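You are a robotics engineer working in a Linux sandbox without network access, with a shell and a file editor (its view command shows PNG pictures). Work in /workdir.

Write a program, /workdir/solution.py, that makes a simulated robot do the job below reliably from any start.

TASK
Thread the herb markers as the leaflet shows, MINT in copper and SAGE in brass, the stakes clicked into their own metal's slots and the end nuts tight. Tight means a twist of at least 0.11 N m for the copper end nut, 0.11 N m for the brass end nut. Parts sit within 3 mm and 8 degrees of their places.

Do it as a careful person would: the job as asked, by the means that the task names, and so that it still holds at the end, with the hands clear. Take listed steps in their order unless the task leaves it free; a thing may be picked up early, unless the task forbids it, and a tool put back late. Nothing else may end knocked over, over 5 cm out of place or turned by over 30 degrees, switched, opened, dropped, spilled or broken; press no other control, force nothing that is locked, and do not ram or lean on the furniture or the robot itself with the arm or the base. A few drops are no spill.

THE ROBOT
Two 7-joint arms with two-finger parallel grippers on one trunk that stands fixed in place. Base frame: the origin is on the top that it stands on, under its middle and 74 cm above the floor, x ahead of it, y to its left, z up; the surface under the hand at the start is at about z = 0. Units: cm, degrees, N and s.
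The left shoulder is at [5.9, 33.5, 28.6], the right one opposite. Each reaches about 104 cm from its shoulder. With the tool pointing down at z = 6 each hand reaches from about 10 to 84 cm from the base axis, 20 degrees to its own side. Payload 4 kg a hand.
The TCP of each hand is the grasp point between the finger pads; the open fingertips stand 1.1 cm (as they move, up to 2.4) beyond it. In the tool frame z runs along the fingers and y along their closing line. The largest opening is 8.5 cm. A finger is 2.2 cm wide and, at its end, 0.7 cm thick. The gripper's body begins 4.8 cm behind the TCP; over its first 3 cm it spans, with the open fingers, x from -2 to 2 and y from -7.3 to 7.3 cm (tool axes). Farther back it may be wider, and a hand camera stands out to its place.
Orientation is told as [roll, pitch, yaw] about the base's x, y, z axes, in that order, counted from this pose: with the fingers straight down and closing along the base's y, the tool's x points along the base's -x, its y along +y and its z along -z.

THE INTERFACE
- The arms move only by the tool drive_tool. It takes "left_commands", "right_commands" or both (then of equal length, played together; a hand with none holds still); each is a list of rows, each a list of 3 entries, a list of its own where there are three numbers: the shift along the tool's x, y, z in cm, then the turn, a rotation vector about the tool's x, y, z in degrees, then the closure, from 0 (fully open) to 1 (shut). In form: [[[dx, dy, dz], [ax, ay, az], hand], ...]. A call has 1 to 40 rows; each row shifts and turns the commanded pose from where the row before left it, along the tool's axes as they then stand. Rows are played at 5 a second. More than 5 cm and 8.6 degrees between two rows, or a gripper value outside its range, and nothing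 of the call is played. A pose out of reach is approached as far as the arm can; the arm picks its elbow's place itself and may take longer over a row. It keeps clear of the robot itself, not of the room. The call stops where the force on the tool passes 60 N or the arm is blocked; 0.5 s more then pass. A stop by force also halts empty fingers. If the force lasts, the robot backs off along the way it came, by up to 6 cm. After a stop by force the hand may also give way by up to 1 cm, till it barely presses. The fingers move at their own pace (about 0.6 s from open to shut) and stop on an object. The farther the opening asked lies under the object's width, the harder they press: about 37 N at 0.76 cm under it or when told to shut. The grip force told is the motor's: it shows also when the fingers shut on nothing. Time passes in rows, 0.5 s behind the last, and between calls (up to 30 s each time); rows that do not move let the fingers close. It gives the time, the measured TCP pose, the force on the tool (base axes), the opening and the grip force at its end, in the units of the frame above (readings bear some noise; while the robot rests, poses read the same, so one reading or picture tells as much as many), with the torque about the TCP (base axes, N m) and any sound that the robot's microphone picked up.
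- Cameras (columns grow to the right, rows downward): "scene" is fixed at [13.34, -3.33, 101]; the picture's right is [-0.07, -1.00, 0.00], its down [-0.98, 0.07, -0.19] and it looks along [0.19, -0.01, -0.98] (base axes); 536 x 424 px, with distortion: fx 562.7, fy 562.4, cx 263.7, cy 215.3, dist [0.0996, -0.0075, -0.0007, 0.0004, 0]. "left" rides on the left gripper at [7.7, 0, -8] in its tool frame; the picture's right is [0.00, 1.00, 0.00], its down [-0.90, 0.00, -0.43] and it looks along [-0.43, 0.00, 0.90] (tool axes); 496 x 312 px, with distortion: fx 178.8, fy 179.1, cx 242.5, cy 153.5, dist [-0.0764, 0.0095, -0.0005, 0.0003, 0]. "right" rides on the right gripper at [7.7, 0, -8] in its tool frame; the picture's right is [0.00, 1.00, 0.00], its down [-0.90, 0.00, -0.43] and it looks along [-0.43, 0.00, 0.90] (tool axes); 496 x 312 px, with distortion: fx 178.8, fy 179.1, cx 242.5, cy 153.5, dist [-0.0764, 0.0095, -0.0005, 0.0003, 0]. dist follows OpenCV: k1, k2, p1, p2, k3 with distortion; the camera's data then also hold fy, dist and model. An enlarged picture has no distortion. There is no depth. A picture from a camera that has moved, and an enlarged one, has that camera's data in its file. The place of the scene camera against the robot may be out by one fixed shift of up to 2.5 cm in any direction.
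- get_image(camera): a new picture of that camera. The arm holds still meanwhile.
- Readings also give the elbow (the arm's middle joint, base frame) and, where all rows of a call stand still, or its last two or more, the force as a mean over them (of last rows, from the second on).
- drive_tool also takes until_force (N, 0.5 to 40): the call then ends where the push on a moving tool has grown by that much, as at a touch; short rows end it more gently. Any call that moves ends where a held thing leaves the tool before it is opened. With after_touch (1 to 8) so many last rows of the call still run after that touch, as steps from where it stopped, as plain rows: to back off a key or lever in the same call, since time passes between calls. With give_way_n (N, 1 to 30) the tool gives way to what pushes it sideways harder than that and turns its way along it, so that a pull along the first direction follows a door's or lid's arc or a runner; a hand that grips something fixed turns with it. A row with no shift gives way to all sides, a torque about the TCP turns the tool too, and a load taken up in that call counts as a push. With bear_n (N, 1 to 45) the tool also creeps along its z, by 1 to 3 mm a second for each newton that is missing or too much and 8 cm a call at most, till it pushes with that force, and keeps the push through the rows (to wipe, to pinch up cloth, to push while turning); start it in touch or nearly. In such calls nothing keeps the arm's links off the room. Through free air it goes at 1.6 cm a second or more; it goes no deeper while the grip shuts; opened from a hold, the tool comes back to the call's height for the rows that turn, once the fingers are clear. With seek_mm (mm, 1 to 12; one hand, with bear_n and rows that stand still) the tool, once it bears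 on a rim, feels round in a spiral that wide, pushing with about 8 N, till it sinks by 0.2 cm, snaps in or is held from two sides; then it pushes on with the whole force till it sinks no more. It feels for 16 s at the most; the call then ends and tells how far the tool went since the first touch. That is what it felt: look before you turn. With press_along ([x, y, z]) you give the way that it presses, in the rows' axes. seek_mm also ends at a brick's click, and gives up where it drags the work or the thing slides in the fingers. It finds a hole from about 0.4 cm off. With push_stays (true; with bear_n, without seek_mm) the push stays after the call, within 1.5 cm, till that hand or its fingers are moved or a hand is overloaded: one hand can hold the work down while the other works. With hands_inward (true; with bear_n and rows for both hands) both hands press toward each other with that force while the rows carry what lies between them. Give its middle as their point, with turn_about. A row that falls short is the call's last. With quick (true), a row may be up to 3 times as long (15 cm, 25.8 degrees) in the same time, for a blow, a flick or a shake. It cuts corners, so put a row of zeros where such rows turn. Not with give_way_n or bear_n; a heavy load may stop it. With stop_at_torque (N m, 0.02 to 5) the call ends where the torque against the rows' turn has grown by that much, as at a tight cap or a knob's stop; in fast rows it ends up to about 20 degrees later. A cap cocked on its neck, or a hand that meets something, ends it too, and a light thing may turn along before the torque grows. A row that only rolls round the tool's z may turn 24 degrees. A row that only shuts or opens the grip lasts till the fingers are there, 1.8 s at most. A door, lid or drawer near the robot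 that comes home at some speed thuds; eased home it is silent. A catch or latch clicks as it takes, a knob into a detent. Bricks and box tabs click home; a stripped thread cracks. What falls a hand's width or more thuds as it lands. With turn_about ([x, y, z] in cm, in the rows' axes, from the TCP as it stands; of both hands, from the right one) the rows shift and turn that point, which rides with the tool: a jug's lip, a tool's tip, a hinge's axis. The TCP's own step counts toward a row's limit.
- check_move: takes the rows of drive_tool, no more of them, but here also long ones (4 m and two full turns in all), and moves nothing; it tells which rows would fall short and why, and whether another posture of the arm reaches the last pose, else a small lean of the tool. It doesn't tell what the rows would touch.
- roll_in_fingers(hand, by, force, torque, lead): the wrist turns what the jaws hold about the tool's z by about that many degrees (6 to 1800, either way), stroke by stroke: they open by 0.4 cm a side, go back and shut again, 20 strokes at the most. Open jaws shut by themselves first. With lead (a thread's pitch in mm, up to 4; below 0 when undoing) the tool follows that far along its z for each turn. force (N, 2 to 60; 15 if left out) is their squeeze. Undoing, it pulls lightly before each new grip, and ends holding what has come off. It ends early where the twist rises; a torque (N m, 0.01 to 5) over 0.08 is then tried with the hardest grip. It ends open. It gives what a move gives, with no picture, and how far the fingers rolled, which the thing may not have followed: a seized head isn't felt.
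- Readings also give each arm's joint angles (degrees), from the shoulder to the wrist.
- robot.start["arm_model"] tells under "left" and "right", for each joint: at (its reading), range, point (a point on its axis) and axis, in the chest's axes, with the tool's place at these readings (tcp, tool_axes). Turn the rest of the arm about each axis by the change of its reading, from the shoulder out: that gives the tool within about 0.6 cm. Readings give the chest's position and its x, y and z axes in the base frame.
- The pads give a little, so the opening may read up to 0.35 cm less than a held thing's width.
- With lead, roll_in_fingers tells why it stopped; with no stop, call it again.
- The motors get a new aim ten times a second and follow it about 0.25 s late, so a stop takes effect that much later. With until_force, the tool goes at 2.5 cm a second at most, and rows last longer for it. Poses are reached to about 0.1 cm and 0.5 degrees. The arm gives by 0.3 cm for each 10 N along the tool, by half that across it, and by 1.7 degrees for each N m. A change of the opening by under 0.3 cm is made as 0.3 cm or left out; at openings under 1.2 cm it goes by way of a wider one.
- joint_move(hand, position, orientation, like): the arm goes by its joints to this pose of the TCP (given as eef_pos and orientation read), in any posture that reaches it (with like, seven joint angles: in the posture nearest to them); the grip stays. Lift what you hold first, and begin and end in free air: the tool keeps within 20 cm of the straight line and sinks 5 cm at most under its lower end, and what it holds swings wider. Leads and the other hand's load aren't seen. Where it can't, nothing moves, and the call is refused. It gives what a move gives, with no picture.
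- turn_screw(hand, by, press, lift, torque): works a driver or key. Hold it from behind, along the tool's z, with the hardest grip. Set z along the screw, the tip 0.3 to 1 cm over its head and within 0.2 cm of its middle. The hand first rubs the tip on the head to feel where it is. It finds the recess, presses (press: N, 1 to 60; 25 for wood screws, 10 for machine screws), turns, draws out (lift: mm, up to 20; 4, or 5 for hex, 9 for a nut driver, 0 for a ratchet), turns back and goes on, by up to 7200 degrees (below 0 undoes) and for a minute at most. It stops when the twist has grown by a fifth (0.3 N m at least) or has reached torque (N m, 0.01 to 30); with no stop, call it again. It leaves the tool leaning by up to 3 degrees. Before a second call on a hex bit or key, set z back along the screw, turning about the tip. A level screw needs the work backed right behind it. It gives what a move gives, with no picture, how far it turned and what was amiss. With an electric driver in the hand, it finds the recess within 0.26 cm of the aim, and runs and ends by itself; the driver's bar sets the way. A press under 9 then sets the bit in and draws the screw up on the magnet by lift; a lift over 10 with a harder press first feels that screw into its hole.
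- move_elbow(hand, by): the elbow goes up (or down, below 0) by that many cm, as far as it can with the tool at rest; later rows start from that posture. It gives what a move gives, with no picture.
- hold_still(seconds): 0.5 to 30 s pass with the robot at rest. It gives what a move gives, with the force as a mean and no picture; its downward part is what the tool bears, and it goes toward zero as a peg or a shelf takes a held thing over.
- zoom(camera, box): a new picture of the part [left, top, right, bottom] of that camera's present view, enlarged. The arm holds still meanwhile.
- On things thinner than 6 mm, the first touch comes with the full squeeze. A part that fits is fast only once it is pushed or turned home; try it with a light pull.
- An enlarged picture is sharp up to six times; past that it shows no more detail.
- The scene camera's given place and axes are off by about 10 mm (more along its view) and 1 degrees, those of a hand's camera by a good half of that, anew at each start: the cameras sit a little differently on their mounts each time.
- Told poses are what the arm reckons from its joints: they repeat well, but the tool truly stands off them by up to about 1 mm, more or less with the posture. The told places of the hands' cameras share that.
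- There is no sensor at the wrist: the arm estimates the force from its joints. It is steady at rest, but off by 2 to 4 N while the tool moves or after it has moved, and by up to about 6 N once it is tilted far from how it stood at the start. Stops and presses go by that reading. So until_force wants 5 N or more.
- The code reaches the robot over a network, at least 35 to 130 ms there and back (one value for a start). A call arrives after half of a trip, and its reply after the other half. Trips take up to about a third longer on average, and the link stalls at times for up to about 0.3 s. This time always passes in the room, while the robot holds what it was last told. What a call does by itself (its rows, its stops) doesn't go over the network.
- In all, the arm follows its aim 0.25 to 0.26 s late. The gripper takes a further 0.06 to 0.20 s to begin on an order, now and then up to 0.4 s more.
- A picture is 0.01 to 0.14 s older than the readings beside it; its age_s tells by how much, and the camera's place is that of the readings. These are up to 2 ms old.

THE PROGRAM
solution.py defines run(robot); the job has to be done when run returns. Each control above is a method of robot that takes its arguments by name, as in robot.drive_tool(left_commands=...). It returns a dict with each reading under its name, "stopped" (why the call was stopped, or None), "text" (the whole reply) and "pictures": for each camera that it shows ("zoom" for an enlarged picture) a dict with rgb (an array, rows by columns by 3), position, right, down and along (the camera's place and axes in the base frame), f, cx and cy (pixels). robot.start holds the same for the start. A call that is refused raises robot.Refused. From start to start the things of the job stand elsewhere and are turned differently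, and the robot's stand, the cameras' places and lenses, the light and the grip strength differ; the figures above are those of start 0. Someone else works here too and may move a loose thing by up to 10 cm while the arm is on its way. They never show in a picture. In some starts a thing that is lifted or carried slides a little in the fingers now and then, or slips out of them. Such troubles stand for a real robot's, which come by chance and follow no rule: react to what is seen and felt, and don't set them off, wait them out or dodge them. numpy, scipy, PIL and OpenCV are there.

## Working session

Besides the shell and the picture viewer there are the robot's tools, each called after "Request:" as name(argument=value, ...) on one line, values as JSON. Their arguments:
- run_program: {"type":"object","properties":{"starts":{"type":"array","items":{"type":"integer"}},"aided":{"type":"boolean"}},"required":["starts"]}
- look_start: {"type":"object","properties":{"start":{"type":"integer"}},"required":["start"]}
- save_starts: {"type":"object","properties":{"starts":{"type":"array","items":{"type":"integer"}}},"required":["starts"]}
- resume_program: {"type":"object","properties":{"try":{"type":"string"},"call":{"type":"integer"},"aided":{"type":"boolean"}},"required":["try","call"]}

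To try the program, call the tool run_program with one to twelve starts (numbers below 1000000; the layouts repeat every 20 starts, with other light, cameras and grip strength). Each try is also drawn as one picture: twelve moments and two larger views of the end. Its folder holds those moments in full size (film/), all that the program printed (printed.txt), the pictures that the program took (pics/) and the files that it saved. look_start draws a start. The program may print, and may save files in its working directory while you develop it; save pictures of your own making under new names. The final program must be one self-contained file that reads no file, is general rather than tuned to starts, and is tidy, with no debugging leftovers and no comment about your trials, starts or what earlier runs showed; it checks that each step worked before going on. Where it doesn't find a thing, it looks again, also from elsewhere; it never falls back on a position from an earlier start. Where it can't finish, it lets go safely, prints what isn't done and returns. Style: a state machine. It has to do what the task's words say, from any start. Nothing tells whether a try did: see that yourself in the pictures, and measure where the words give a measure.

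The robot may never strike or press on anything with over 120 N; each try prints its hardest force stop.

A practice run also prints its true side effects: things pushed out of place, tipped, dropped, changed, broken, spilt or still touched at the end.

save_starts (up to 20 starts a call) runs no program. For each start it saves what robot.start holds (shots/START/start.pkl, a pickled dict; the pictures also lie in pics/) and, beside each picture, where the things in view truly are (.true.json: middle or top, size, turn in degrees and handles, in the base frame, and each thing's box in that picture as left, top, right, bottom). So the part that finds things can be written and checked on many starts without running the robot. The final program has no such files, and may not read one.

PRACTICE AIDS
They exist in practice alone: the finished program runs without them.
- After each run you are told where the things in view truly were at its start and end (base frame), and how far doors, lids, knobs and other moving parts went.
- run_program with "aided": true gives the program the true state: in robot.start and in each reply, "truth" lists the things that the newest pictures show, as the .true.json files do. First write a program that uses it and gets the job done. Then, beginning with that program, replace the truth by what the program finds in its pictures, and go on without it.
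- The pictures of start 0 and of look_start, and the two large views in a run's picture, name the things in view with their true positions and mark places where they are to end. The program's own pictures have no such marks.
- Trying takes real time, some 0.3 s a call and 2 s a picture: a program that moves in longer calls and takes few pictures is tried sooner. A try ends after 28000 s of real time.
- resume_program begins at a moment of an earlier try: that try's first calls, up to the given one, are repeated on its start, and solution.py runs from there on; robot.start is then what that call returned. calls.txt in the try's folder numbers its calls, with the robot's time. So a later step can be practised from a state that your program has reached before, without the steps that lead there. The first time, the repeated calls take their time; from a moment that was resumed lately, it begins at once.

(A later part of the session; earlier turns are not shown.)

Request:
run_program(starts=[0,8,20,21,22,24,25,26,29], aided=true)

```text
start 0: the program ran to its end; ended at 1845 s after 789 calls; force stops 0; side effects: none; picture: runs/021_start0/film.png
truly, at the start (base frame, cm): threading jig middle [38.7, -6.2, 3.7], turned 1.0 degrees; round glass bead middle [48.5, -35.2, 1.4], turned 125.0 degrees; teal letter bead middle [38.1, 18.9, 1.7], turned 172.0 degrees; pink letter bead middle [31.5, 16.4, 1.7], turned 53.0 degrees; yellow letter bead middle [33.8, 6.4, 1.3], turned 43.0 degrees; red letter bead middle [28.1, 22.8, 1.7], turned 85.0 degrees; round glass bead middle [37.9, -18.6, 0.6], turned -98.0 degrees; blue letter bead middle [46.9, 6.8, 0.9], turned 118.0 degrees; green letter bead middle [32.1, 11.6, 1.7], turned -154.0 degrees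; orange letter bead middle [36.8, 15.0, 1.7], turned -122.0 degrees; purple letter bead middle [34.5, 27.4, 1.7], turned 97.0 degrees; copper marker stake middle [38.0, -23.5, 2.8], turned -90.0 degrees; copper end nut middle [43.4, -18.7, 0.9], turned -30.0 degrees; brass marker stake middle [38.0, -29.0, 2.8], turned -90.0 degrees; brass end nut middle [25.5, -29.9, 0.9], turned 120.0 degrees; white letter bead middle [42.4, 15.9, 1.7], turned -87.0 degrees
truly, at the end (base frame, cm): threading jig middle [39.6, -4.3, 3.7], turned -7.0 degrees; round glass bead middle [44.1, -4.8, 9.2], turned -66.0 degrees; teal letter bead middle [35.1, -3.7, 10.7], turned -96.0 degrees; pink letter bead middle [35.1, -3.8, 12.5], turned 84.0 degrees; yellow letter bead middle [35.1, -3.8, 14.3], turned -6.0 degrees; red letter bead middle [35.1, -3.7, 16.1], turned 83.0 degrees; round glass bead middle [35.1, -3.8, 9.2], turned -112.0 degrees; blue letter bead middle [44.0, -4.8, 10.7], turned 75.0 degrees; green letter bead middle [44.0, -4.8, 12.5], turned -103.0 degrees; orange letter bead middle [44.0, -4.8, 14.3], turned -111.0 degrees; purple letter bead middle [44.0, -4.8, 16.1], turned 69.0 degrees; copper marker stake middle [35.1, -3.8, 9.5], turned -9.0 degrees; copper end nut middle [35.1, -3.8, 17.9], turned -96.0 degrees; brass marker stake middle [44.0, -4.9, 9.5], turned -7.0 degrees; brass end nut middle [44.0, -4.9, 18.3], turned -43.0 degrees; teal t-shirt middle [43.0, -53.7, 3.2], its own corners (two of the hem, then the upper outer ends) [[43.5, -61.6, 0.1], [42.6, -54.4, 0.1], [52.8, -48.7, 0.1], [35.3, -59.2, 0.1]], the middle of its top edge [45.2, -45.3, 0.5], 20% lying open
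THREAD: the left arm did not get to its goal: stopped (left hand): the held thing left the tool; the commanded pose is now the measured one
CHECK: not to be seen: brass end nut on the brass stake
Nothing is to be found for: brass end nut on the brass stake
Not done: brass end nut on the brass stake

start 8: the program ran to its end; ended at 1394 s after 594 calls; force stops 0; side effects: none; picture: runs/021_start8/film.png
truly, at the start (base frame, cm): threading jig middle [29.5, 7.5, 3.7], turned -14.0 degrees; teal letter bead middle [16.4, 40.2, 0.9], turned -98.0 degrees; pink letter bead middle [19.6, 19.0, 1.7], turned -9.0 degrees; yellow letter bead middle [24.2, 24.8, 1.7], turned -53.0 degrees; red letter bead middle [28.1, 20.3, 1.7], turned -84.0 degrees; round glass bead middle [37.2, -9.3, 0.9], turned -177.0 degrees; blue letter bead middle [15.3, 26.5, 0.9], turned -113.0 degrees; green letter bead middle [26.5, 36.1, 1.7], turned 69.0 degrees; orange letter bead middle [36.5, 16.5, 0.9], turned -164.0 degrees; purple letter bead middle [23.0, 37.3, 1.7], turned -162.0 degrees; copper marker stake middle [28.0, -13.5, 2.8], turned -90.0 degrees; copper end nut middle [26.6, -31.1, 0.9], turned -137.0 degrees; brass marker stake middle [28.0, -19.0, 2.8], turned -90.0 degrees; brass end nut middle [39.8, -15.3, 0.9], turned -104.0 degrees; leaflet middle [52.7, 11.4, 13.3], turned -89.0 degrees; grey letter bead middle [32.4, 20.7, 1.7], turned -80.0 degrees
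truly, at the end (base frame, cm): threading jig middle [29.5, 7.5, 3.7], turned -14.0 degrees; round glass bead middle [33.8, 6.4, 9.2], turned -20.0 degrees; teal letter bead middle [25.1, 8.6, 10.7], turned -103.0 degrees; pink letter bead middle [25.0, 8.6, 12.5], turned -14.0 degrees; yellow letter bead middle [25.0, 8.6, 14.3], turned -14.0 degrees; red letter bead middle [25.1, 8.7, 16.1], turned -104.0 degrees; round glass bead middle [25.1, 8.5, 9.2], turned 168.0 degrees; blue letter bead middle [33.8, 6.4, 10.7], turned -103.0 degrees; green letter bead middle [33.8, 6.4, 12.5], turned 77.0 degrees; orange letter bead middle [33.8, 6.5, 14.3], turned 167.0 degrees; purple letter bead middle [33.8, 6.4, 16.1], turned 166.0 degrees; copper marker stake middle [25.1, 8.6, 9.5], turned -13.0 degrees; copper end nut middle [25.1, 8.6, 17.9], turned -3.0 degrees; brass marker stake middle [33.8, 6.4, 9.5], turned -14.0 degrees; brass end nut middle [33.8, 6.4, 17.9], turned 86.0 degrees; teal t-shirt middle [33.0, -43.7, 3.2], its own corners (two of the hem, then the upper outer ends) [[33.5, -51.6, 0.1], [32.6, -44.4, 0.1], [42.8, -38.7, 0.1], [25.3, -49.2, 0.1]], the middle of its top edge [35.2, -35.3, 0.5], 20% lying open

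start 20: the program ran to its end; ended at 1177 s after 483 calls; force stops 0; side effects: none; picture: runs/021_start20/film.png
truly, at the start (base frame, cm): threading jig middle [38.7, -6.2, 3.7], turned 1.0 degrees; round glass bead middle [48.5, -35.2, 1.4], turned 125.0 degrees; teal letter bead middle [38.1, 18.9, 1.7], turned 172.0 degrees; pink letter bead middle [31.5, 16.4, 1.7], turned 53.0 degrees; yellow letter bead middle [33.8, 6.4, 1.3], turned 43.0 degrees; red letter bead middle [28.1, 22.8, 1.7], turned 85.0 degrees; round glass bead middle [37.9, -18.7, 0.6], turned -98.0 degrees; blue letter bead middle [46.9, 6.8, 0.9], turned 118.0 degrees; green letter bead middle [32.1, 11.6, 1.7], turned -154.0 degrees; orange letter bead middle [36.8, 15.0, 1.7], turned -122.0 degrees; purple letter bead middle [34.5, 27.4, 1.7], turned 97.0 degrees; copper marker stake middle [38.0, -23.5, 2.8], turned -90.0 degrees; copper end nut middle [43.4, -18.7, 0.9], turned -30.0 degrees; brass marker stake middle [38.0, -29.0, 2.8], turned -90.0 degrees; brass end nut middle [25.4, -29.9, 0.9], turned 119.0 degrees; white letter bead middle [42.4, 15.9, 1.7], turned -87.0 degrees
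truly, at the end (base frame, cm): threading jig middle [38.7, -6.3, 3.7], turned 1.0 degrees; round glass bead middle [43.2, -6.2, 9.2], turned 171.0 degrees; teal letter bead middle [34.3, -6.4, 10.7], turned -177.0 degrees; pink letter bead middle [34.3, -6.4, 12.5], turned 92.0 degrees; yellow letter bead middle [34.3, -6.4, 14.3], turned 1.0 degrees; red letter bead middle [34.3, -6.4, 16.1], turned 91.0 degrees; round glass bead middle [34.2, -6.4, 9.2], turned -100.0 degrees; blue letter bead middle [43.2, -6.1, 10.7], turned 93.0 degrees; green letter bead middle [43.3, -6.1, 12.5], turned -89.0 degrees; orange letter bead middle [43.3, -6.1, 14.3], turned -88.0 degrees; purple letter bead middle [43.2, -6.2, 16.1], turned 91.0 degrees; copper marker stake middle [34.3, -6.4, 9.5], turned 1.0 degrees; copper end nut middle [34.3, -6.4, 17.9], turned -90.0 degrees; brass marker stake middle [43.2, -6.2, 9.5], turned 1.0 degrees; brass end nut middle [43.2, -6.2, 17.9], turned 85.0 degrees; teal t-shirt middle [43.0, -53.7, 3.2], its own corners (two of the hem, then the upper outer ends) [[43.4, -61.6, 0.1], [42.6, -54.4, 0.1], [52.8, -48.8, 0.1], [35.3, -59.2, 0.1]], the middle of its top edge [45.2, -45.3, 0.5], 20% lying open
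PICK_PART: the fingers did not close on the glass bead

start 21: the program ran to its end; ended at 946 s after 489 calls; force stops 0; side effects: marker m is still touched; picture: runs/021_start21/film.png
truly, at the start (base frame, cm): threading jig middle [27.6, -6.2, 3.7], turned 82.0 degrees; round glass bead middle [21.2, -33.1, 1.4], turned 96.0 degrees; teal letter bead middle [22.9, 29.2, 1.7], turned 6.0 degrees; pink letter bead middle [29.2, 10.3, 1.7], turned -99.0 degrees; yellow letter bead middle [20.7, 13.2, 1.7], turned -41.0 degrees; red letter bead middle [15.1, 29.5, 0.9], turned 77.0 degrees; round glass bead middle [21.1, -18.6, 0.6], turned 133.0 degrees; blue letter bead middle [32.3, 24.9, 1.7], turned 2.0 degrees; green letter bead middle [27.4, 19.3, 1.7], turned 120.0 degrees; orange letter bead middle [18.1, 21.5, 1.7], turned -6.0 degrees; purple letter bead middle [37.3, 23.1, 1.2], turned 24.0 degrees; copper marker stake middle [28.0, -23.5, 2.8], turned -90.0 degrees; copper end nut middle [35.5, -33.6, 1.7], turned -143.0 degrees; brass marker stake middle [28.0, -29.0, 2.8], turned -90.0 degrees; brass end nut middle [25.6, -38.4, 1.7], turned -51.0 degrees; leaflet middle [52.4, 4.5, 13.3], turned -89.0 degrees
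truly, at the end (base frame, cm): threading jig middle [27.6, -6.2, 3.7], turned 82.0 degrees; round glass bead middle [28.1, -1.7, 9.2], turned 61.0 degrees; teal letter bead middle [26.9, -10.6, 10.7], turned -6.0 degrees; pink letter bead middle [26.9, -10.6, 12.5], turned -96.0 degrees; yellow letter bead middle [27.0, -10.7, 14.3], turned -6.0 degrees; red letter bead middle [37.8, 5.8, 8.0], turned 30.0 degrees; round glass bead middle [27.0, -10.8, 9.2], turned 113.0 degrees; blue letter bead middle [28.1, -1.7, 10.7], turned -7.0 degrees; green letter bead middle [28.1, -1.8, 12.5], turned 84.0 degrees; orange letter bead middle [28.1, -1.8, 14.3], turned -6.0 degrees; purple letter bead middle [28.2, -1.7, 16.1], turned -6.0 degrees; copper marker stake middle [27.0, -10.7, 9.5], turned 82.0 degrees; copper end nut middle [35.5, -33.6, 1.7], turned -143.0 degrees; brass marker stake middle [28.2, -1.8, 9.5], turned 83.0 degrees; brass end nut middle [25.6, -38.4, 1.7], turned -51.0 degrees; grey letter bead middle [33.2, 11.9, 1.7], turned -76.0 degrees
PICK_PART: there is no free way for the right arm
PICK_PART: there is no free way for the right arm
PICK_PART: there is no free way for the right arm
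PICK_PART: there is no free way for the right arm
PICK_PART: there is no free way for the right arm
SET_DOWN: there is no free way for the left arm
SET_DOWN: there is no free way for the left arm
SET_DOWN: there is no free way for the left arm
SET_DOWN: there is no free way for the left arm
SET_DOWN: there is no free way for the left arm
SET_DOWN: there is no free way for the left arm
SET_DOWN: there is no free way for the left arm
SET_DOWN: there is no free way for the left arm
SET_DOWN: there is no free way for the left arm
SET_DOWN: there is no free way for the left arm
SET_DOWN: there is no free way for the left arm
SET_DOWN: there is no free way for the left arm
WITHDRAW: there is no free way for the left arm
WITHDRAW: there is no free way for the left arm
WITHDRAW: there is no free way for the left arm
Not done: M bead on the copper stake
Not done: copper end nut on the copper stake
Not done: brass end nut on the brass stake

start 22: the program ran to its end; ended at 1193 s after 602 calls; force stops 0; side effects: none; picture: runs/021_start22/film.png
truly, at the start (base frame, cm): threading jig middle [23.5, -5.4, 3.7], turned -136.0 degrees; round glass bead middle [18.8, -33.2, 1.4], turned 25.0 degrees; teal letter bead middle [33.6, 20.0, 0.9], turned 70.0 degrees; pink letter bead middle [20.2, 19.5, 1.7], turned -95.0 degrees; yellow letter bead middle [28.5, 25.7, 1.7], turned -163.0 degrees; red letter bead middle [25.2, 21.1, 1.7], turned -96.0 degrees; round glass bead middle [16.7, -39.8, 1.4], turned -180.0 degrees; blue letter bead middle [13.6, 10.0, 1.7], turned -137.0 degrees; green letter bead middle [24.1, 30.9, 1.2], turned -161.0 degrees; orange letter bead middle [22.0, 14.9, 1.7], turned -117.0 degrees; purple letter bead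 middle [11.7, 13.6, 0.9], turned -4.0 degrees; copper marker stake middle [23.0, -23.5, 2.8], turned -90.0 degrees; copper end nut middle [20.8, -38.3, 1.7], turned 6.0 degrees; brass marker stake middle [23.0, -29.0, 2.8], turned -90.0 degrees; brass end nut middle [21.1, -17.9, 0.8], turned -11.0 degrees; leaflet middle [46.8, -0.1, 13.3], turned -90.0 degrees
truly, at the end (base frame, cm): threading jig middle [23.5, -5.4, 3.7], turned -137.0 degrees; round glass bead middle [20.2, -8.5, 9.2], turned 53.0 degrees; teal letter bead middle [26.7, -2.3, 10.7], turned -135.0 degrees; pink letter bead middle [26.7, -2.2, 12.5], turned -46.0 degrees; yellow letter bead middle [26.8, -2.3, 14.3], turned -135.0 degrees; red letter bead middle [25.2, 21.1, 1.7], turned -96.0 degrees; round glass bead middle [26.8, -2.3, 9.2], turned -14.0 degrees; blue letter bead middle [20.2, -8.5, 10.7], turned -135.0 degrees; green letter bead middle [20.2, -8.5, 12.5], turned 135.0 degrees; orange letter bead middle [20.3, -8.4, 14.3], turned -136.0 degrees; purple letter bead middle [20.3, -8.5, 16.1], turned 45.0 degrees; copper marker stake middle [26.7, -2.3, 9.5], turned 43.0 degrees; copper end nut middle [25.8, -35.4, 1.7], turned 7.0 degrees; brass marker stake middle [20.2, -8.5, 9.5], turned 43.0 degrees; brass end nut middle [21.1, -17.9, 0.8], turned -11.0 degrees; purple cloth middle [36.7, 43.4, 1.6], its own corners [[33.3, 54.6, 0.1], [27.9, 41.1, 1.3], [34.1, 27.6, 2.2], [47.8, 45.7, 0.1]], 37% lying open
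FIND_PART: the left arm finds no pose for its next move
SET_DOWN: the left arm did not get to its goal: stopped (left hand): the held thing left the tool; the commanded pose is now the measured one
FIND_PART: the left arm finds no pose for its next move
FIND_PART: the left arm finds no pose for its next move
PICK_PART: there is no free way for the left arm
FIND_PART: the left arm finds no pose for its next move
PICK_PART: there is no free way for the left arm
FIND_PART: the left arm finds no pose for its next move
CHECK: not to be seen: S bead on the brass stake
FIND_PART: the left arm finds no pose for its next move
FIND_PART: the left arm finds no pose for its next move
FIND_PART: the left arm finds no pose for its next move
Not done: S bead on the brass stake
Not done: M bead on the copper stake
Not done: copper end nut on the copper stake
Not done: brass end nut on the brass stake

start 24: the program ran to its end; ended at 1316 s after 558 calls; force stops 0; side effects: none; picture: runs/021_start24/film.png
truly, at the start (base frame, cm): threading jig middle [29.8, -10.7, 3.7], turned 164.0 degrees; round glass bead middle [16.1, -23.7, 0.6], turned 12.0 degrees; teal letter bead middle [37.1, 6.7, 0.9], turned -100.0 degrees; pink letter bead middle [26.9, 10.7, 1.7], turned -98.0 degrees; yellow letter bead middle [37.4, 17.9, 0.9], turned 32.0 degrees; red letter bead middle [26.9, 16.4, 1.7], turned -109.0 degrees; round glass bead middle [23.8, -34.5, 1.4], turned -112.0 degrees; blue letter bead middle [21.2, 10.5, 1.7], turned -6.0 degrees; green letter bead middle [20.1, 27.3, 1.7], turned -26.0 degrees; orange letter bead middle [16.9, 11.1, 1.3], turned 49.0 degrees; purple letter bead middle [17.1, 19.2, 1.4], turned -139.0 degrees; copper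 marker stake middle [28.3, -25.1, 2.8], turned -90.0 degrees; copper end nut middle [34.3, -41.2, 1.7], turned -32.0 degrees; brass marker stake middle [28.3, -30.6, 2.8], turned -90.0 degrees; brass end nut middle [43.1, -34.7, 0.8], turned -145.0 degrees; leaflet middle [52.0, -6.1, 13.3], turned -91.0 degrees
truly, at the end (base frame, cm): threading jig middle [29.6, -10.6, 3.7], turned 163.0 degrees; round glass bead middle [34.0, -11.9, 9.2], turned 139.0 degrees; teal letter bead middle [34.0, -11.9, 10.7], turned -106.0 degrees; pink letter bead middle [34.0, -11.9, 12.5], turned -106.0 degrees; yellow letter bead middle [34.0, -11.9, 14.3], turned -17.0 degrees; red letter bead middle [34.0, -11.9, 16.1], turned -107.0 degrees; round glass bead middle [25.3, -9.3, 9.2], turned -117.0 degrees; blue letter bead middle [25.3, -9.3, 10.7], turned -93.0 degrees; green letter bead middle [25.3, -9.4, 12.5], turned -132.0 degrees; orange letter bead middle [25.3, -9.3, 14.3], turned 4.0 degrees; purple letter bead middle [25.3, -9.4, 16.1], turned 90.0 degrees; copper marker stake middle [33.9, -11.9, 9.5], turned -17.0 degrees; copper end nut middle [33.9, -11.9, 17.9], turned -147.0 degrees; brass marker stake middle [25.3, -9.3, 9.5], turned -17.0 degrees; brass end nut middle [25.3, -9.3, 17.9], turned 18.0 degrees; purple cloth middle [41.7, 43.4, 1.6], its own corners [[38.3, 54.6, 0.1], [32.9, 41.1, 1.3], [39.1, 27.6, 2.2], [52.8, 45.7, 0.1]], 37% lying open
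PICK_PART: there is no free way for the right arm

start 25: the program ran to its end; ended at 807 s after 475 calls; force stops 0; side effects: marker m is still touched; picture: runs/021_start25/film.png
truly, at the start (base frame, cm): threading jig middle [25.1, -1.9, 3.7], turned -52.0 degrees; round glass bead middle [18.4, -27.7, 1.4], turned -69.0 degrees; teal letter bead middle [28.6, 32.6, 1.7], turned 36.0 degrees; pink letter bead middle [23.7, 34.0, 1.7], turned 62.0 degrees; yellow letter bead middle [24.4, 14.7, 1.7], turned -157.0 degrees; red letter bead middle [38.1, 16.5, 0.9], turned -71.0 degrees; round glass bead middle [15.6, -15.9, 0.9], turned 90.0 degrees; blue letter bead middle [17.5, 11.2, 0.9], turned -144.0 degrees; green letter bead middle [16.4, 19.5, 0.9], turned -62.0 degrees; orange letter bead middle [20.9, 23.7, 1.7], turned 125.0 degrees; purple letter bead middle [19.4, 14.9, 1.7], turned -108.0 degrees; copper marker stake middle [28.0, -18.5, 2.8], turned -90.0 degrees; copper end nut middle [29.1, -36.6, 0.8], turned -177.0 degrees; brass marker stake middle [28.0, -24.0, 2.8], turned -90.0 degrees; brass end nut middle [22.0, -33.4, 1.7], turned 75.0 degrees; leaflet middle [51.9, 1.6, 13.3], turned -91.0 degrees
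truly, at the end (base frame, cm): threading jig middle [25.1, -1.9, 3.7], turned -52.0 degrees; round glass bead middle [22.4, 1.6, 9.2], turned -109.0 degrees; teal letter bead middle [22.5, 1.7, 10.7], turned -51.0 degrees; pink letter bead middle [22.4, 1.7, 12.5], turned -141.0 degrees; yellow letter bead middle [22.4, 1.6, 14.3], turned -140.0 degrees; red letter bead middle [36.0, 8.1, 7.8], turned -30.0 degrees; round glass bead middle [27.8, -5.4, 9.2], turned 16.0 degrees; blue letter bead middle [27.9, -5.4, 10.7], turned -141.0 degrees; green letter bead middle [27.9, -5.5, 12.5], turned -51.0 degrees; orange letter bead middle [27.9, -5.5, 14.3], turned 129.0 degrees; purple letter bead middle [27.8, -5.4, 16.1], turned -51.0 degrees; copper marker stake middle [22.4, 1.7, 9.5], turned -52.0 degrees; copper end nut middle [29.1, -36.6, 0.8], turned -177.0 degrees; brass marker stake middle [27.9, -5.4, 9.5], turned -52.0 degrees; brass end nut middle [22.0, -33.4, 1.7], turned 75.0 degrees; grey letter bead middle [32.4, 15.7, 1.7], turned -80.0 degrees
PICK_PART: the A bead is not where it was
SET_DOWN: there is no free way for the left arm
SET_DOWN: there is no free way for the left arm
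SET_DOWN: there is no free way for the left arm
SET_DOWN: there is no free way for the left arm
SET_DOWN: there is no free way for the left arm
SET_DOWN: there is no free way for the left arm
SET_DOWN: there is no free way for the left arm
SET_DOWN: there is no free way for the left arm
SET_DOWN: there is no free way for the left arm
SET_DOWN: there is no free way for the left arm
SET_DOWN: there is no free way for the left arm
SET_DOWN: there is no free way for the left arm
WITHDRAW: there is no free way for the left arm
WITHDRAW: there is no free way for the left arm
WITHDRAW: there is no free way for the left arm
Not done: M bead on the copper stake
Not done: copper end nut on the copper stake
Not done: brass end nut on the brass stake

start 26: the program ran to its end; ended at 811 s after 349 calls; force stops 0; side effects: none; picture: runs/021_start26/film.png
truly, at the start (base frame, cm): threading jig middle [35.1, -7.4, 3.7], turned -97.0 degrees; round glass bead middle [34.7, -39.4, 1.4], turned -30.0 degrees; teal letter bead middle [31.4, 26.1, 1.7], turned -123.0 degrees; pink letter bead middle [21.7, 14.7, 0.9], turned 72.0 degrees; yellow letter bead middle [42.9, 10.8, 0.9], turned -80.0 degrees; red letter bead middle [31.4, 5.5, 0.9], turned -33.0 degrees; round glass bead middle [20.1, -25.3, 0.9], turned 77.0 degrees; blue letter bead middle [25.3, 6.3, 0.9], turned -170.0 degrees; green letter bead middle [34.6, 31.0, 0.9], turned -56.0 degrees; orange letter bead middle [24.2, 28.6, 1.7], turned 155.0 degrees; purple letter bead middle [25.7, 13.9, 1.7], turned 1.0 degrees; copper marker stake middle [33.0, -23.5, 2.8], turned -90.0 degrees; copper end nut middle [30.0, -32.4, 1.7], turned -75.0 degrees; brass marker stake middle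 [33.0, -29.0, 2.8], turned -90.0 degrees; brass end nut middle [42.1, -39.9, 1.7], turned -104.0 degrees; grey letter bead middle [37.4, 10.7, 1.7], turned -80.0 degrees
truly, at the end (base frame, cm): threading jig middle [35.1, -7.4, 3.7], turned -97.0 degrees; round glass bead middle [34.5, -11.9, 9.2], turned -16.0 degrees; teal letter bead middle [8.0, -3.1, 0.9], turned -34.0 degrees; pink letter bead middle [21.7, 14.7, 0.9], turned 72.0 degrees; yellow letter bead middle [42.9, 10.8, 0.9], turned -80.0 degrees; red letter bead middle [31.4, 5.5, 0.9], turned -33.0 degrees; round glass bead middle [35.7, -2.9, 9.2], turned 157.0 degrees; blue letter bead middle [34.6, -11.8, 10.7], turned -96.0 degrees; green letter bead middle [34.6, 31.0, 0.9], turned -56.0 degrees; orange letter bead middle [24.2, 28.6, 1.7], turned 155.0 degrees; purple letter bead middle [25.7, 13.9, 1.7], turned 1.0 degrees; copper marker stake middle [35.7, -2.9, 9.5], turned 83.0 degrees; copper end nut middle [30.0, -32.4, 1.7], turned -75.0 degrees; brass marker stake middle [34.6, -11.9, 9.5], turned 83.0 degrees; brass end nut middle [42.1, -39.9, 1.7], turned -104.0 degrees; purple cloth middle [46.7, 43.4, 1.6], its own corners [[43.3, 54.6, 0.1], [37.9, 41.1, 1.3], [44.1, 27.6, 2.2], [57.8, 45.7, 0.1]], 37% lying open
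THREAD: the left arm did not get to its goal: stopped (left hand): the held thing left the tool; the commanded pose is now the measured one
SET_DOWN: the left arm did not get to its goal: stopped (left hand): the held thing left the tool; the commanded pose is now the measured one
PICK_PART: there is no way to grasp the T bead
PICK_PART: there is no way to grasp the T bead
PICK_PART: there is no way to grasp the T bead
PICK_PART: there is no way to grasp the T bead
PICK_PART: there is no way to grasp the T bead
PICK_PART: there is no way to grasp the T bead
PICK_PART: there is no way to grasp the T bead
PICK_PART: there is no way to grasp the T bead
PICK_PART: there is no way to grasp the T bead
PICK_PART: there is no way to grasp the T bead
Not done: T bead on the copper stake
Not done: G bead on the brass stake
Not done: N bead on the copper stake
Not done: A bead on the brass stake
Not done: I bead on the copper stake
Not done: S bead on the brass stake
Not done: M bead on the copper stake
Not done: copper end nut on the copper stake
Not done: brass end nut on the brass stake

start 29: the program ran to its end; ended at 1223 s after 522 calls; force stops 0; side effects: none; picture: runs/021_start29/film.png
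truly, at the start (base frame, cm): threading jig middle [28.9, -2.1, 3.7], turned -19.0 degrees; round glass bead middle [17.3, -19.3, 1.0], turned -178.0 degrees; teal letter bead middle [16.5, 28.6, 1.2], turned 126.0 degrees; pink letter bead middle [23.3, 28.4, 1.7], turned -91.0 degrees; yellow letter bead middle [18.3, 16.1, 1.7], turned 53.0 degrees; red letter bead middle [16.7, 20.0, 1.2], turned 0.0 degrees; round glass bead middle [39.3, -41.2, 0.6], turned 166.0 degrees; blue letter bead middle [27.8, 12.6, 1.7], turned 16.0 degrees; green letter bead middle [28.3, 16.3, 1.7], turned 26.0 degrees; orange letter bead middle [23.8, 22.7, 1.7], turned 26.0 degrees; purple letter bead middle [22.2, 17.1, 1.7], turned -37.0 degrees; copper marker stake middle [28.0, -23.5, 2.8], turned -90.0 degrees; copper end nut middle [28.4, -37.9, 1.7], turned 14.0 degrees; brass marker stake middle [28.0, -29.0, 2.8], turned -90.0 degrees; brass end nut middle [23.0, -33.1, 1.7], turned 116.0 degrees; leaflet middle [53.1, -7.7, 13.3], turned -90.0 degrees
truly, at the end (base frame, cm): threading jig middle [28.9, -2.2, 3.7], turned -19.0 degrees; round glass bead middle [33.2, -3.7, 9.2], turned 97.0 degrees; teal letter bead middle [24.6, -0.7, 10.7], turned -108.0 degrees; pink letter bead middle [24.6, -0.7, 12.5], turned -109.0 degrees; yellow letter bead middle [24.6, -0.6, 14.3], turned 71.0 degrees; red letter bead middle [24.6, -0.7, 16.1], turned 72.0 degrees; round glass bead middle [24.7, -0.7, 9.2], turned -91.0 degrees; blue letter bead middle [33.1, -3.7, 10.7], turned 72.0 degrees; green letter bead middle [33.1, -3.7, 12.5], turned 71.0 degrees; orange letter bead middle [33.1, -3.7, 14.3], turned -18.0 degrees; purple letter bead middle [33.1, -3.6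, 16.1], turned -19.0 degrees; copper marker stake middle [24.7, -0.7, 9.5], turned -18.0 degrees; copper end nut middle [24.7, -0.7, 17.9], turned 46.0 degrees; brass marker stake middle [33.2, -3.7, 9.5], turned -19.0 degrees; brass end nut middle [33.2, -3.7, 17.9], turned -118.0 degrees; purple cloth middle [41.8, 43.3, 1.6], its own corners [[38.3, 54.5, 0.1], [32.9, 41.1, 1.3], [39.1, 27.6, 2.2], [52.8, 45.7, 0.1]], 37% lying open
PICK_PART: the M bead is not where it was
```

```bash
cd /workdir; python3 summ.py 021 | awk '!s[$0]++' | cut -c1-900
```

```text
021_start0: |CuSt |BrSt |gl |gl slid@162(THRE [0.12, -0.0, -0.35] 1.2) set_down@166 |E |T
   <#238 7] stopped (left hand): the held thing left the tool; the commanded pose is now the measured one>
   [THREAD@237: the left arm did not get to its goal: stopped (left hand): the held thing left the] search@239 |G |N |A |I slid@349(PICK [-0.03, 0.01, -0.29] 4.5) |S |M |CuNut |BrNut set_down@463 on_axisNone@492 recheck@495 on_axisNone@495 recheck@498 on_axisNone@498 recheck@501 on_axisNone@501
   [CHECK@501: not to be seen: brass end nut on the brass stake] search@504 unrec@506 search@510 unrec@512 search@517 unrec@523 search@527 unrec@530 unrec@535 search@545 unrec@547 unrec@552 unrec@558 search@563 unrec@566 unrec@570 unrec@575 unrec@580 unrec@586 unrec@591 search@597 unrec@601 unrec@605 unrec@610 unrec@615 unrec@621 search@626 unrec@629 unrec@634 unrec@639 unrec@644 unrec@654 search@659 unrec@661 unrec@665 unrec@670 unrec@676 unrec@681 unrec@685 unrec@690 unrec@695 search@702 unrec@705 unrec@710 unrec@715 unrec@720 unrec@728 unrec@733 unrec@737 unrec@742 unrec@747 search@752 unrec@755 unrec@761 unrec@765 unrec@770 unrec@776 search@781 unrec@783 search@788
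   peak MB 338 cpu 289
021_start8: |CuSt |BrSt |gl set_down@136 |gl set_down@180 |E set_down@226 set_down@245 |T set_down@289 |G |N |A |I |S set_down@446 |M |CuNut set_down@514 |BrNut on_axisNone@587 recheck@590 |
   peak MB 339 cpu 162
021_start20: |CuSt seek[-0.09,0.03,-6.32] |BrSt |gl |gl
   [PICK_PART@151: the fingers did not close on the glass bead] search@159 |E |T |G |N |A |I |S |M |CuNut |BrNut set_down@439 |
   peak MB 336 cpu 128
021_start21: |CuSt swung@60[-0.8, 0.2, 0.31] swung@60[0.05, 0.6, -0.37] |BrSt swung@106[-0.43, 0.11, 0.13] swung@106[0.05, 0.33, -0.26] |gl
   [PICK_PART@133: there is no free way for the right arm] search@134
   [PICK_PART@142: there is no free way for the right arm] search@143
   [PICK_PART@150: there is no free way for the right arm] search@151
   [PICK_PART@158: there is no free way for the right arm] search@159
   [PICK_PART@166: there is no free way for the right arm] search@167 |gl set_down@213 slid@213(SET_ [-0.11, -0.0, -0.24] 6.3) |E |T set_down@282 |G |N |A set_down@371 |I |S |M set_down@466 set_down@487
   [SET_DOWN@487: there is no free way for the left arm] set_down@487
   [SET_DOWN@487: there is no free way for the left arm] set_down@487 ... ere is no free way for the left arm] set_down@487
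   [SET_DOWN@487: there is no free way for the left arm]
   [WITHDRAW@487: there is no free way for the left arm]
   peak MB 336 cpu 234
021_start22: |CuSt |BrSt |gl set_down@140 |gl set_down@183 |E |T set_down@253 set_down@275 |G slid@311(PICK [0.02, 0.02, -0.26] 10.7) |N |A |I |S
   [FIND_PART@405: the left arm finds no pose for its next move] search@405 set_down@419
   <#420 6] head pan, tilt: [-1.1, 66.9] | stopped (left hand): the held thing left the tool; the commanded pose is now the >
   [SET_DOWN@419: the left arm did not get to its goal: stopped (left hand): the held thing left the] search@421
   [FIND_PART@423: the left arm finds no pose for its next move] search@423 unrec@425 unrec@437 search@441
   [FIND_PART@444: the left arm finds no pose for its next move] search@444 unrec@446 unrec@450 search@455 unrec@458
   [PICK_PART@466: there is no free way for the left arm] search@467 search@469 search@471
   [FIND_PART@473: the left arm finds no pose for its next move] search@473 search@475 unrec@478
   [PICK_PART@488: there is no free way for the left arm] search@489 search@491 search@493 unrec@495
   [FIND_PART@499: the left arm finds no pose for its next move] search@499 unrec@503 search@508 on_axisNone@534 recheck@537  ...  left arm finds no pose for its next move] search@564 search@566 unrec@569 unrec@574 unrec@579 unrec@583 search@587 unrec@589 search@593
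   [FIND_PART@596: the left arm finds no pose for its next move] search@597
   [FIND_PART@599: the left arm finds no pose for its next move]
   peak MB 338 cpu 240
021_start24: |CuSt |BrSt |gl set_down@143 |gl set_down@189
   [PICK_PART@200: there is no free way for the right arm] search@201 |E |T |G set_down@288 |N |A |I |S set_down@403 |M |CuNut |BrNut set_down@506 on_axisNone@534 recheck@537 on_axisNone@537 recheck@540 |
   peak MB 337 cpu 153
021_start25: |CuSt |BrSt |gl set_down@138 |gl set_down@182 |E |T |G set_down@280 |N set_down@323 |A
   [PICK_PART@358: the A bead is not where it was] search@361 |I |S |M set_down@455 set_down@474
   [SET_DOWN@474: there is no free way for the left arm] set_down@474
   [SET_DOWN@474: there is no free way for the left arm]
   [WITHDRAW@474: there is no free way for the left arm]
   peak MB 335 cpu 164
021_start26: |CuSt |BrSt |gl set_down@137 |gl |E |T
   <#230 4] stopped (left hand): the held thing left the tool; the commanded pose is now the measured one>
   [THREAD@229: the left arm did not get to its goal: stopped (left hand): the held thing left the] search@231 set_down@247 set_down@267
   <#268 7] stopped (left hand): the held thing left the tool; the commanded pose is now the measured one>
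   [SET_DOWN@267: the left arm did not get to its goal: stopped (left hand): the held thing left the] search@269
   [PICK_PART@275: there is no way to grasp the T bead] search@277
   [PICK_PART@284: there is no way to grasp the T bead] search@285
   [PICK_PART@292: there is no way to grasp the T bead] search@293
   [PICK_PART@300: there is no way to grasp the T bead] search@301
   [PICK_PART@308: there is no way to grasp the T bead] search@309
   [PICK_PART@316: there is no way to grasp the T bead] search@317
   [PICK_PART@324: there is no way to grasp the T bead] search@325
   [PICK_PART@332: there is no way to grasp the T bead] search@333
   [PICK_PART@340: there is no way to grasp the T bead] search@341
   [PICK_PART@348: there is no way to grasp the T bead]
   peak MB 336 cpu 185
021_start29: |CuSt |BrSt |gl |gl unrec@152 search@157 |E |T set_down@222 |G |N set_down@290 |A |I |S |M
   [PICK_PART@398: the M bead is not where it was] search@401 |CuNut |BrNut set_down@477 |
   peak MB 338 cpu 142
```

```bash
cd /workdir && cat > tr.sh <<'E'
#!/bin/bash
# tr.sh RUN from to : trace between call numbers
awk -v a=$2 -v b=$3 '{ if (match($0,/^  #[0-9]+/)) n=substr($0,4,RLENGTH-3)+0; if (n>=a && n<=b) print }' /workdir/runs/$1/trace.txt | grep -v "^  #[0-9]* zoom" | sed 's/head pan, tilt: [^|]*|//; s/drive_tool/dt/; s/joint_move/jm/; s/; the commanded pos.*//' | cut -c1-${4:-240}
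E
chmod +x tr.sh; ./tr.sh 021_start0 478 502 330; echo; ./tr.sh 021_start24 520 557 330
```

```text
  #478 t=984 dt right  -> [20.05 -7.97  5.1 ] z[-0. -0. -1.] yaw -120 gap 3.39 F[0.9 1.2 2.4] 
  #479 t=986 dt right {'until_force': 6.0} -> [20.08 -8.    2.7 ] z[-0. -0. -1.] yaw -120 gap 3.39 F[ 0.2 -0.9  2.1] 
  #480 t=987 dt right  -> [20.07 -8.01  2.71] z[-0.  0. -1.] yaw -120 gap 1.61 F[0.9 0.2 1.7] 
    in_fingers: agree 0.66 held [0.02 0.02 1.81] z[ 0. -0. -1.] change [ 0.02  0.02 -0.  ] 0.0 [truth brass end nut err [ 0.1   0.01 -0.  ] yaw 175.0]
  #482 t=989 dt right  -> [20.02 -8.01  9.78] z[-0.  0. -1.] yaw -120 gap 1.61 F[ 2.2 -0.1 -0.1] 
== THREAD after #482 t=989 : brass end nut on the brass stake
  #483 t=995 jm right  -> [ 32.12 -17.07  34.08] z[ 0. -0. -1.] yaw -90 gap 1.61 F[0.1 1.6 0.7] 
  #484 t=1000 jm right  -> [43.2  -6.15 23.28] z[ 0. -0. -1.] yaw 2 gap 1.61 F[ 0.3 -0.6 -0.2] 
    track_jig: moved None share 0.93 [38.75 -6.22  7.4 ] z[0.   0.   0.99] head -179.3
  #486 get_image right
    track_jig: moved 0.2666840567353158 share 0.68 [38.73 -6.18  7.4 ] z[0.   0.   0.96] head -179.4
    in_fingers: agree 0.67 held [0.03 0.02 1.81] z[ 0. -0. -1.] change [ 0.01 -0.   -0.  ] 0.0 [truth brass end nut err [ 0.08 -0.04 -0.03] yaw -63.0]
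  #488 t=1002 dt right  -> [43.06 -6.14 20.5 ] z[ 0. -0. -1.] yaw 2 gap 1.61 F[-0.4 -2.   1.4] 
  #489 t=1004 dt right {'until_force': 6.0} -> [43.18 -6.16 20.17] z[ 0. -0. -1.] yaw 2 gap 1.61 F[ 0.4 -0.5  0.7] stopped in row 6 (right hand): the force on the tool changed by as much as was asked
== START_NUT after #489 t=1004 : brass end nut on the brass stake
  #490 t=1012 dt right {'turn_about': [0.03, 0.02, 1.81], 'bear_n': 5, 'press_along': [0.0, 0.0, 1.0]} -> [43.21 -6.2  20.11] z[ 0.01  0.01 -1.  ] yaw 90 gap 1.61 F[ 2.6 -1.6  4.5] 
  #491 t=1013 dt right  -> [43.2  -6.21 20.1 ] z[ 0.01  0.01 -1.  ] yaw 90 gap 3.01 F[0.1 0.9 1.3] 
  #492 t=1014 dt right  -> [43.08 -6.09 24.08] z[ 0.01  0.01 -1.  ] yaw 90 gap 3.01 F[ 0.7 -0.2  0.5] 
== CHECK after #492 t=1014 : brass end nut on the brass stake
  #493 t=1015 dt right  -> [ 43.04 -12.15  24.06] z[ 0.    0.01 -1.  ] yaw 90 gap 3.01 F[1.2 0.4 0.2] 
    track_jig: moved None share 0.29 [38.73 -6.18  7.4 ] z[0.   0.   0.96] head -179.4
    on_axis: share 0.33 None
== CHECK after #495 t=1015 : brass end nut on the brass stake
  #496 t=1026 jm right  -> [40.27 -3.49 33.81] z[ 0.3  -0.3  -0.91] yaw -45 gap 3.01 F[-1.1 -0.3  0.9] 
    track_jig: moved None share 0.35 [38.73 -6.18  7.4 ] z[0.   0.   0.96] head -179.4
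    on_axis: share 0.29 None
== CHECK after #498 t=1026 : brass end nut on the brass stake
  #499 t=1034 jm right  -> [45.75 -8.89 33.83] z[-0.3   0.3  -0.91] yaw 135 gap 3.01 F[-0.4  0.   0.8] 
    track_jig: moved None share 0.33 [38.73 -6.18  7.4 ] z[0.   0.   0.96] head -179.4
    on_axis: share 0.24 None
== CHECK after #501 t=1034 : brass end nut on the brass stake
  #502 t=1042 jm right  -> [40.35 -3.39 33.78] z[ 0.3  -0.3  -0.91] yaw -45 gap 3.01 F[-0.3 -0.7  0.9] 

    follow: share 0.55 moved [0.02 0.01 0.  ] -0.0 [truth brass end nut err [0.02 0.04 0.  ] yaw 158.0]
  #521 t=1062 dt right  -> [ 43.95 -34.05   5.06] z[-0.  0. -1.] yaw -90 gap 3.4 F[1.3 0.1 0.4] 
  #522 t=1063 dt right {'until_force': 6.0} -> [ 43.88 -34.07   2.72] z[-0.  0. -1.] yaw -90 gap 3.4 F[2.2 0.2 1.2] 
  #523 t=1065 dt right  -> [ 43.88 -34.08   2.74] z[-0. -0. -1.] yaw -90 gap 1.6 F[2.2 0.1 1.4] 
    in_fingers: agree 0.64 held [0.01 0.03 1.81] z[-0.  0. -1.] change [ 0.01  0.03 -0.  ] 0.0 [truth brass end nut err [0.01 0.03 0.03] yaw 158.0]
  #525 t=1066 dt right  -> [ 43.88 -34.08   9.7 ] z[-0.  0. -1.] yaw -90 gap 1.6 F[ 0.8 -0.6 -0.5] 
== THREAD after #525 t=1066 : brass end nut on the brass stake
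  #526 t=1071 jm right  -> [ 37.79 -18.32  29.99] z[-0.01  0.02 -1.  ] yaw -23 gap 1.6 F[ 1.6  0.5 -0.9] 
  #527 t=1073 jm right  -> [25.5  -9.41 23.48] z[ 0.  0. -1.] yaw 46 gap 1.6 F[ 1.4 -0.3  0.4] 
    track_jig: moved 0.1449329503065033 share 0.76 [ 29.7  -10.69   7.4 ] z[ 0.   -0.    0.99] head -16.0
    in_fingers: agree 0.62 held [0.   0.03 1.81] z[-0.  0. -1.] change [-0.    0.01 -0.  ] 0.0 [truth brass end nut err [-0.13  0.01 -0.03] yaw -67.0]
  #530 t=1074 dt right  -> [25.39 -9.46 20.9 ] z[-0. -0. -1.] yaw 45 gap 1.6 F[1.9 0.1 1.5] 
  #531 t=1076 dt right {'until_force': 6.0} -> [25.4  -9.5  20.22] z[-0. -0. -1.] yaw 45 gap 1.6 F[0.8 0.6 1.6] stopped in row 6 (right hand): the force on the tool changed by as much as was asked
== START_NUT after #531 t=1076 : brass end nut on the brass stake
  #532 t=1084 dt right {'turn_about': [0.0, 0.03, 1.81], 'bear_n': 5, 'press_along': [-0.0, 0.0, 1.0]} -> [25.43 -9.47 20.1 ] z[ 0.  0. -1.] yaw 118 gap 1.6 F[ 0.6 -1.3  7. ] 
  #533 t=1085 dt right  -> [25.42 -9.48 20.1 ] z[ 0.  0. -1.] yaw 117 gap 3.0 F[ 1.9 -0.1  0.8] 
  #534 t=1086 dt right  -> [25.45 -9.47 24.18] z[ 0.  0. -1.] yaw 117 gap 3.0 F[ 1.9  0.  -0.7] 
== CHECK after #534 t=1086 : brass end nut on the brass stake
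  #535 t=1088 dt right  -> [ 28.2  -14.76  24.18] z[-0.  0. -1.] yaw 117 gap 3.0 F[1.9 0.6 0.2] 
    track_jig: moved 0.21535944749280342 share 0.62 [ 29.8  -10.67   7.4 ] z[ 0.   -0.    0.99] head -16.1
    on_axis: share 0.32 None
== CHECK after #537 t=1088 : brass end nut on the brass stake
  #538 t=1091 jm right  -> [29.49 -9.42 34.06] z[-0.42 -0.   -0.91] yaw -180 gap 3.0 F[1.5 0.1 0.1] 
    track_jig: moved None share 0.86 [ 29.8  -10.67   7.4 ] z[ 0.   -0.    0.99] head -16.1
    on_axis: share 0.23 None
== CHECK after #540 t=1091 : brass end nut on the brass stake
  #541 t=1097 jm right  -> [ 25.56 -13.27  34.07] z[-0.    0.42 -0.91] yaw 90 gap 3.0 F[ 0.5 -0.2  0.8] 
    track_jig: moved 0.208569283371591 share 0.83 [ 29.82 -10.6    7.4 ] z[ 0. -0.  1.] head -16.1
    on_axis: share 0.60 off [-0.06 -0.02  0.39 -0.04  0.08 -0.  ] [truth brass end nut err [-0.06  0.15 -0.01] yaw 5.0]
== TIGHTEN after #543 t=1097 : brass end nut on the brass stake
  #544 t=1099 dt right  -> [ 25.57 -13.27  34.09] z[ 0.    0.42 -0.91] yaw 90 gap 3.4 F[ 0.6 -0.3  1.3] 
  #545 t=1103 jm right  -> [25.5  -9.33 24.27] z[ 0.  0. -1.] yaw -180 gap 3.4 F[ 1.1 -0.6  0.4] 
    track_jig: moved 0.13314196567232903 share 0.81 [ 29.71 -10.66   7.4 ] z[ 0. -0.  1.] head -16.0
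  #547 t=1106 dt right {'until_force': 6.0} -> [25.42 -9.47 20.04] z[ 0. -0. -1.] yaw 180 gap 3.4 F[ 2.1 -0.2  0.9] 
  #548 t=1163 roll_in_fingers right {'by': 720, 'force': 15, 'torque': 0.17, 'lead': 0.8} -> [25.33 -9.25 19.55] z[ 0.  0. -1.] yaw 180 gap 2.59 F[ 1.9 -0.7  0.1] fingers rolled: 720.0 | strokes: 6
  #549 t=1220 roll_in_fingers right {'by': 720, 'force': 15, 'torque': 0.17, 'lead': 0.1} -> [25.35 -9.23 19.4 ] z[ 0. -0. -1.] yaw 180 gap 2.52 F[ 1.3  0.  -0.8] fingers rolled: 720.0 | strokes: 6
  #550 t=1282 roll_in_fingers right {'by': 720, 'force': 15, 'torque': 0.17, 'lead': 0.1} -> [25.26 -9.2  19.38] z[ 0.01 -0.01 -1.  ] yaw 172 gap 2.48 F[3.  0.4 0.2] fingers rolled: 605.0 | strokes: 7
  #551 t=1307 roll_in_fingers right {'by': 720, 'force': 15, 'torque': 0.17, 'lead': 0.1} -> [25.3  -9.19 19.41] z[ 0.01 -0.   -1.  ] yaw -142 gap 2.59 F[ 2.  -0.3 -0.2] fingers rolled: 113.0 | strokes: 4 | stopped: the twist at the wrist rose to the torque asked for
  #552 t=1308 dt right  -> [25.3  -9.19 19.41] z[ 0.01 -0.   -1.  ] yaw -142 gap 3.0 F[ 2.  -0.3 -0.2] 
  #553 t=1310 dt right  -> [25.29 -9.13 24.33] z[ 0.01 -0.   -1.  ] yaw -142 gap 3.0 F[ 2.2 -1.8 -0.5] 
== CHECK after #553 t=1310 : brass end nut on the brass stake
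  #554 t=1311 dt right  -> [30.13 -5.49 24.35] z[ 0.01 -0.   -1.  ] yaw -142 gap 3.0 F[ 1.6 -1.1 -1. ] 
    track_jig: moved 0.36665056677615127 share 0.88 [ 29.49 -10.52   7.4 ] z[ 0. -0.  1.] head -17.0
    on_axis: share 0.71 off [ 0.07 -0.04 -0.03  0.07  0.14 -0.  ] [truth brass end nut err [-0.06  0.03 -0.03] yaw 18.0]
== NEXT_STEP after #556 t=1311 : 
== WITHDRAW after #556 t=1311 : 
  #557 t=1316 jm right  -> [ 39.99 -40.    32.03] z[-0.  0. -1.] yaw -150 gap 3.0 F[ 0.3 -0.1 -0.2] 
peak MB 337 cpu 153
```

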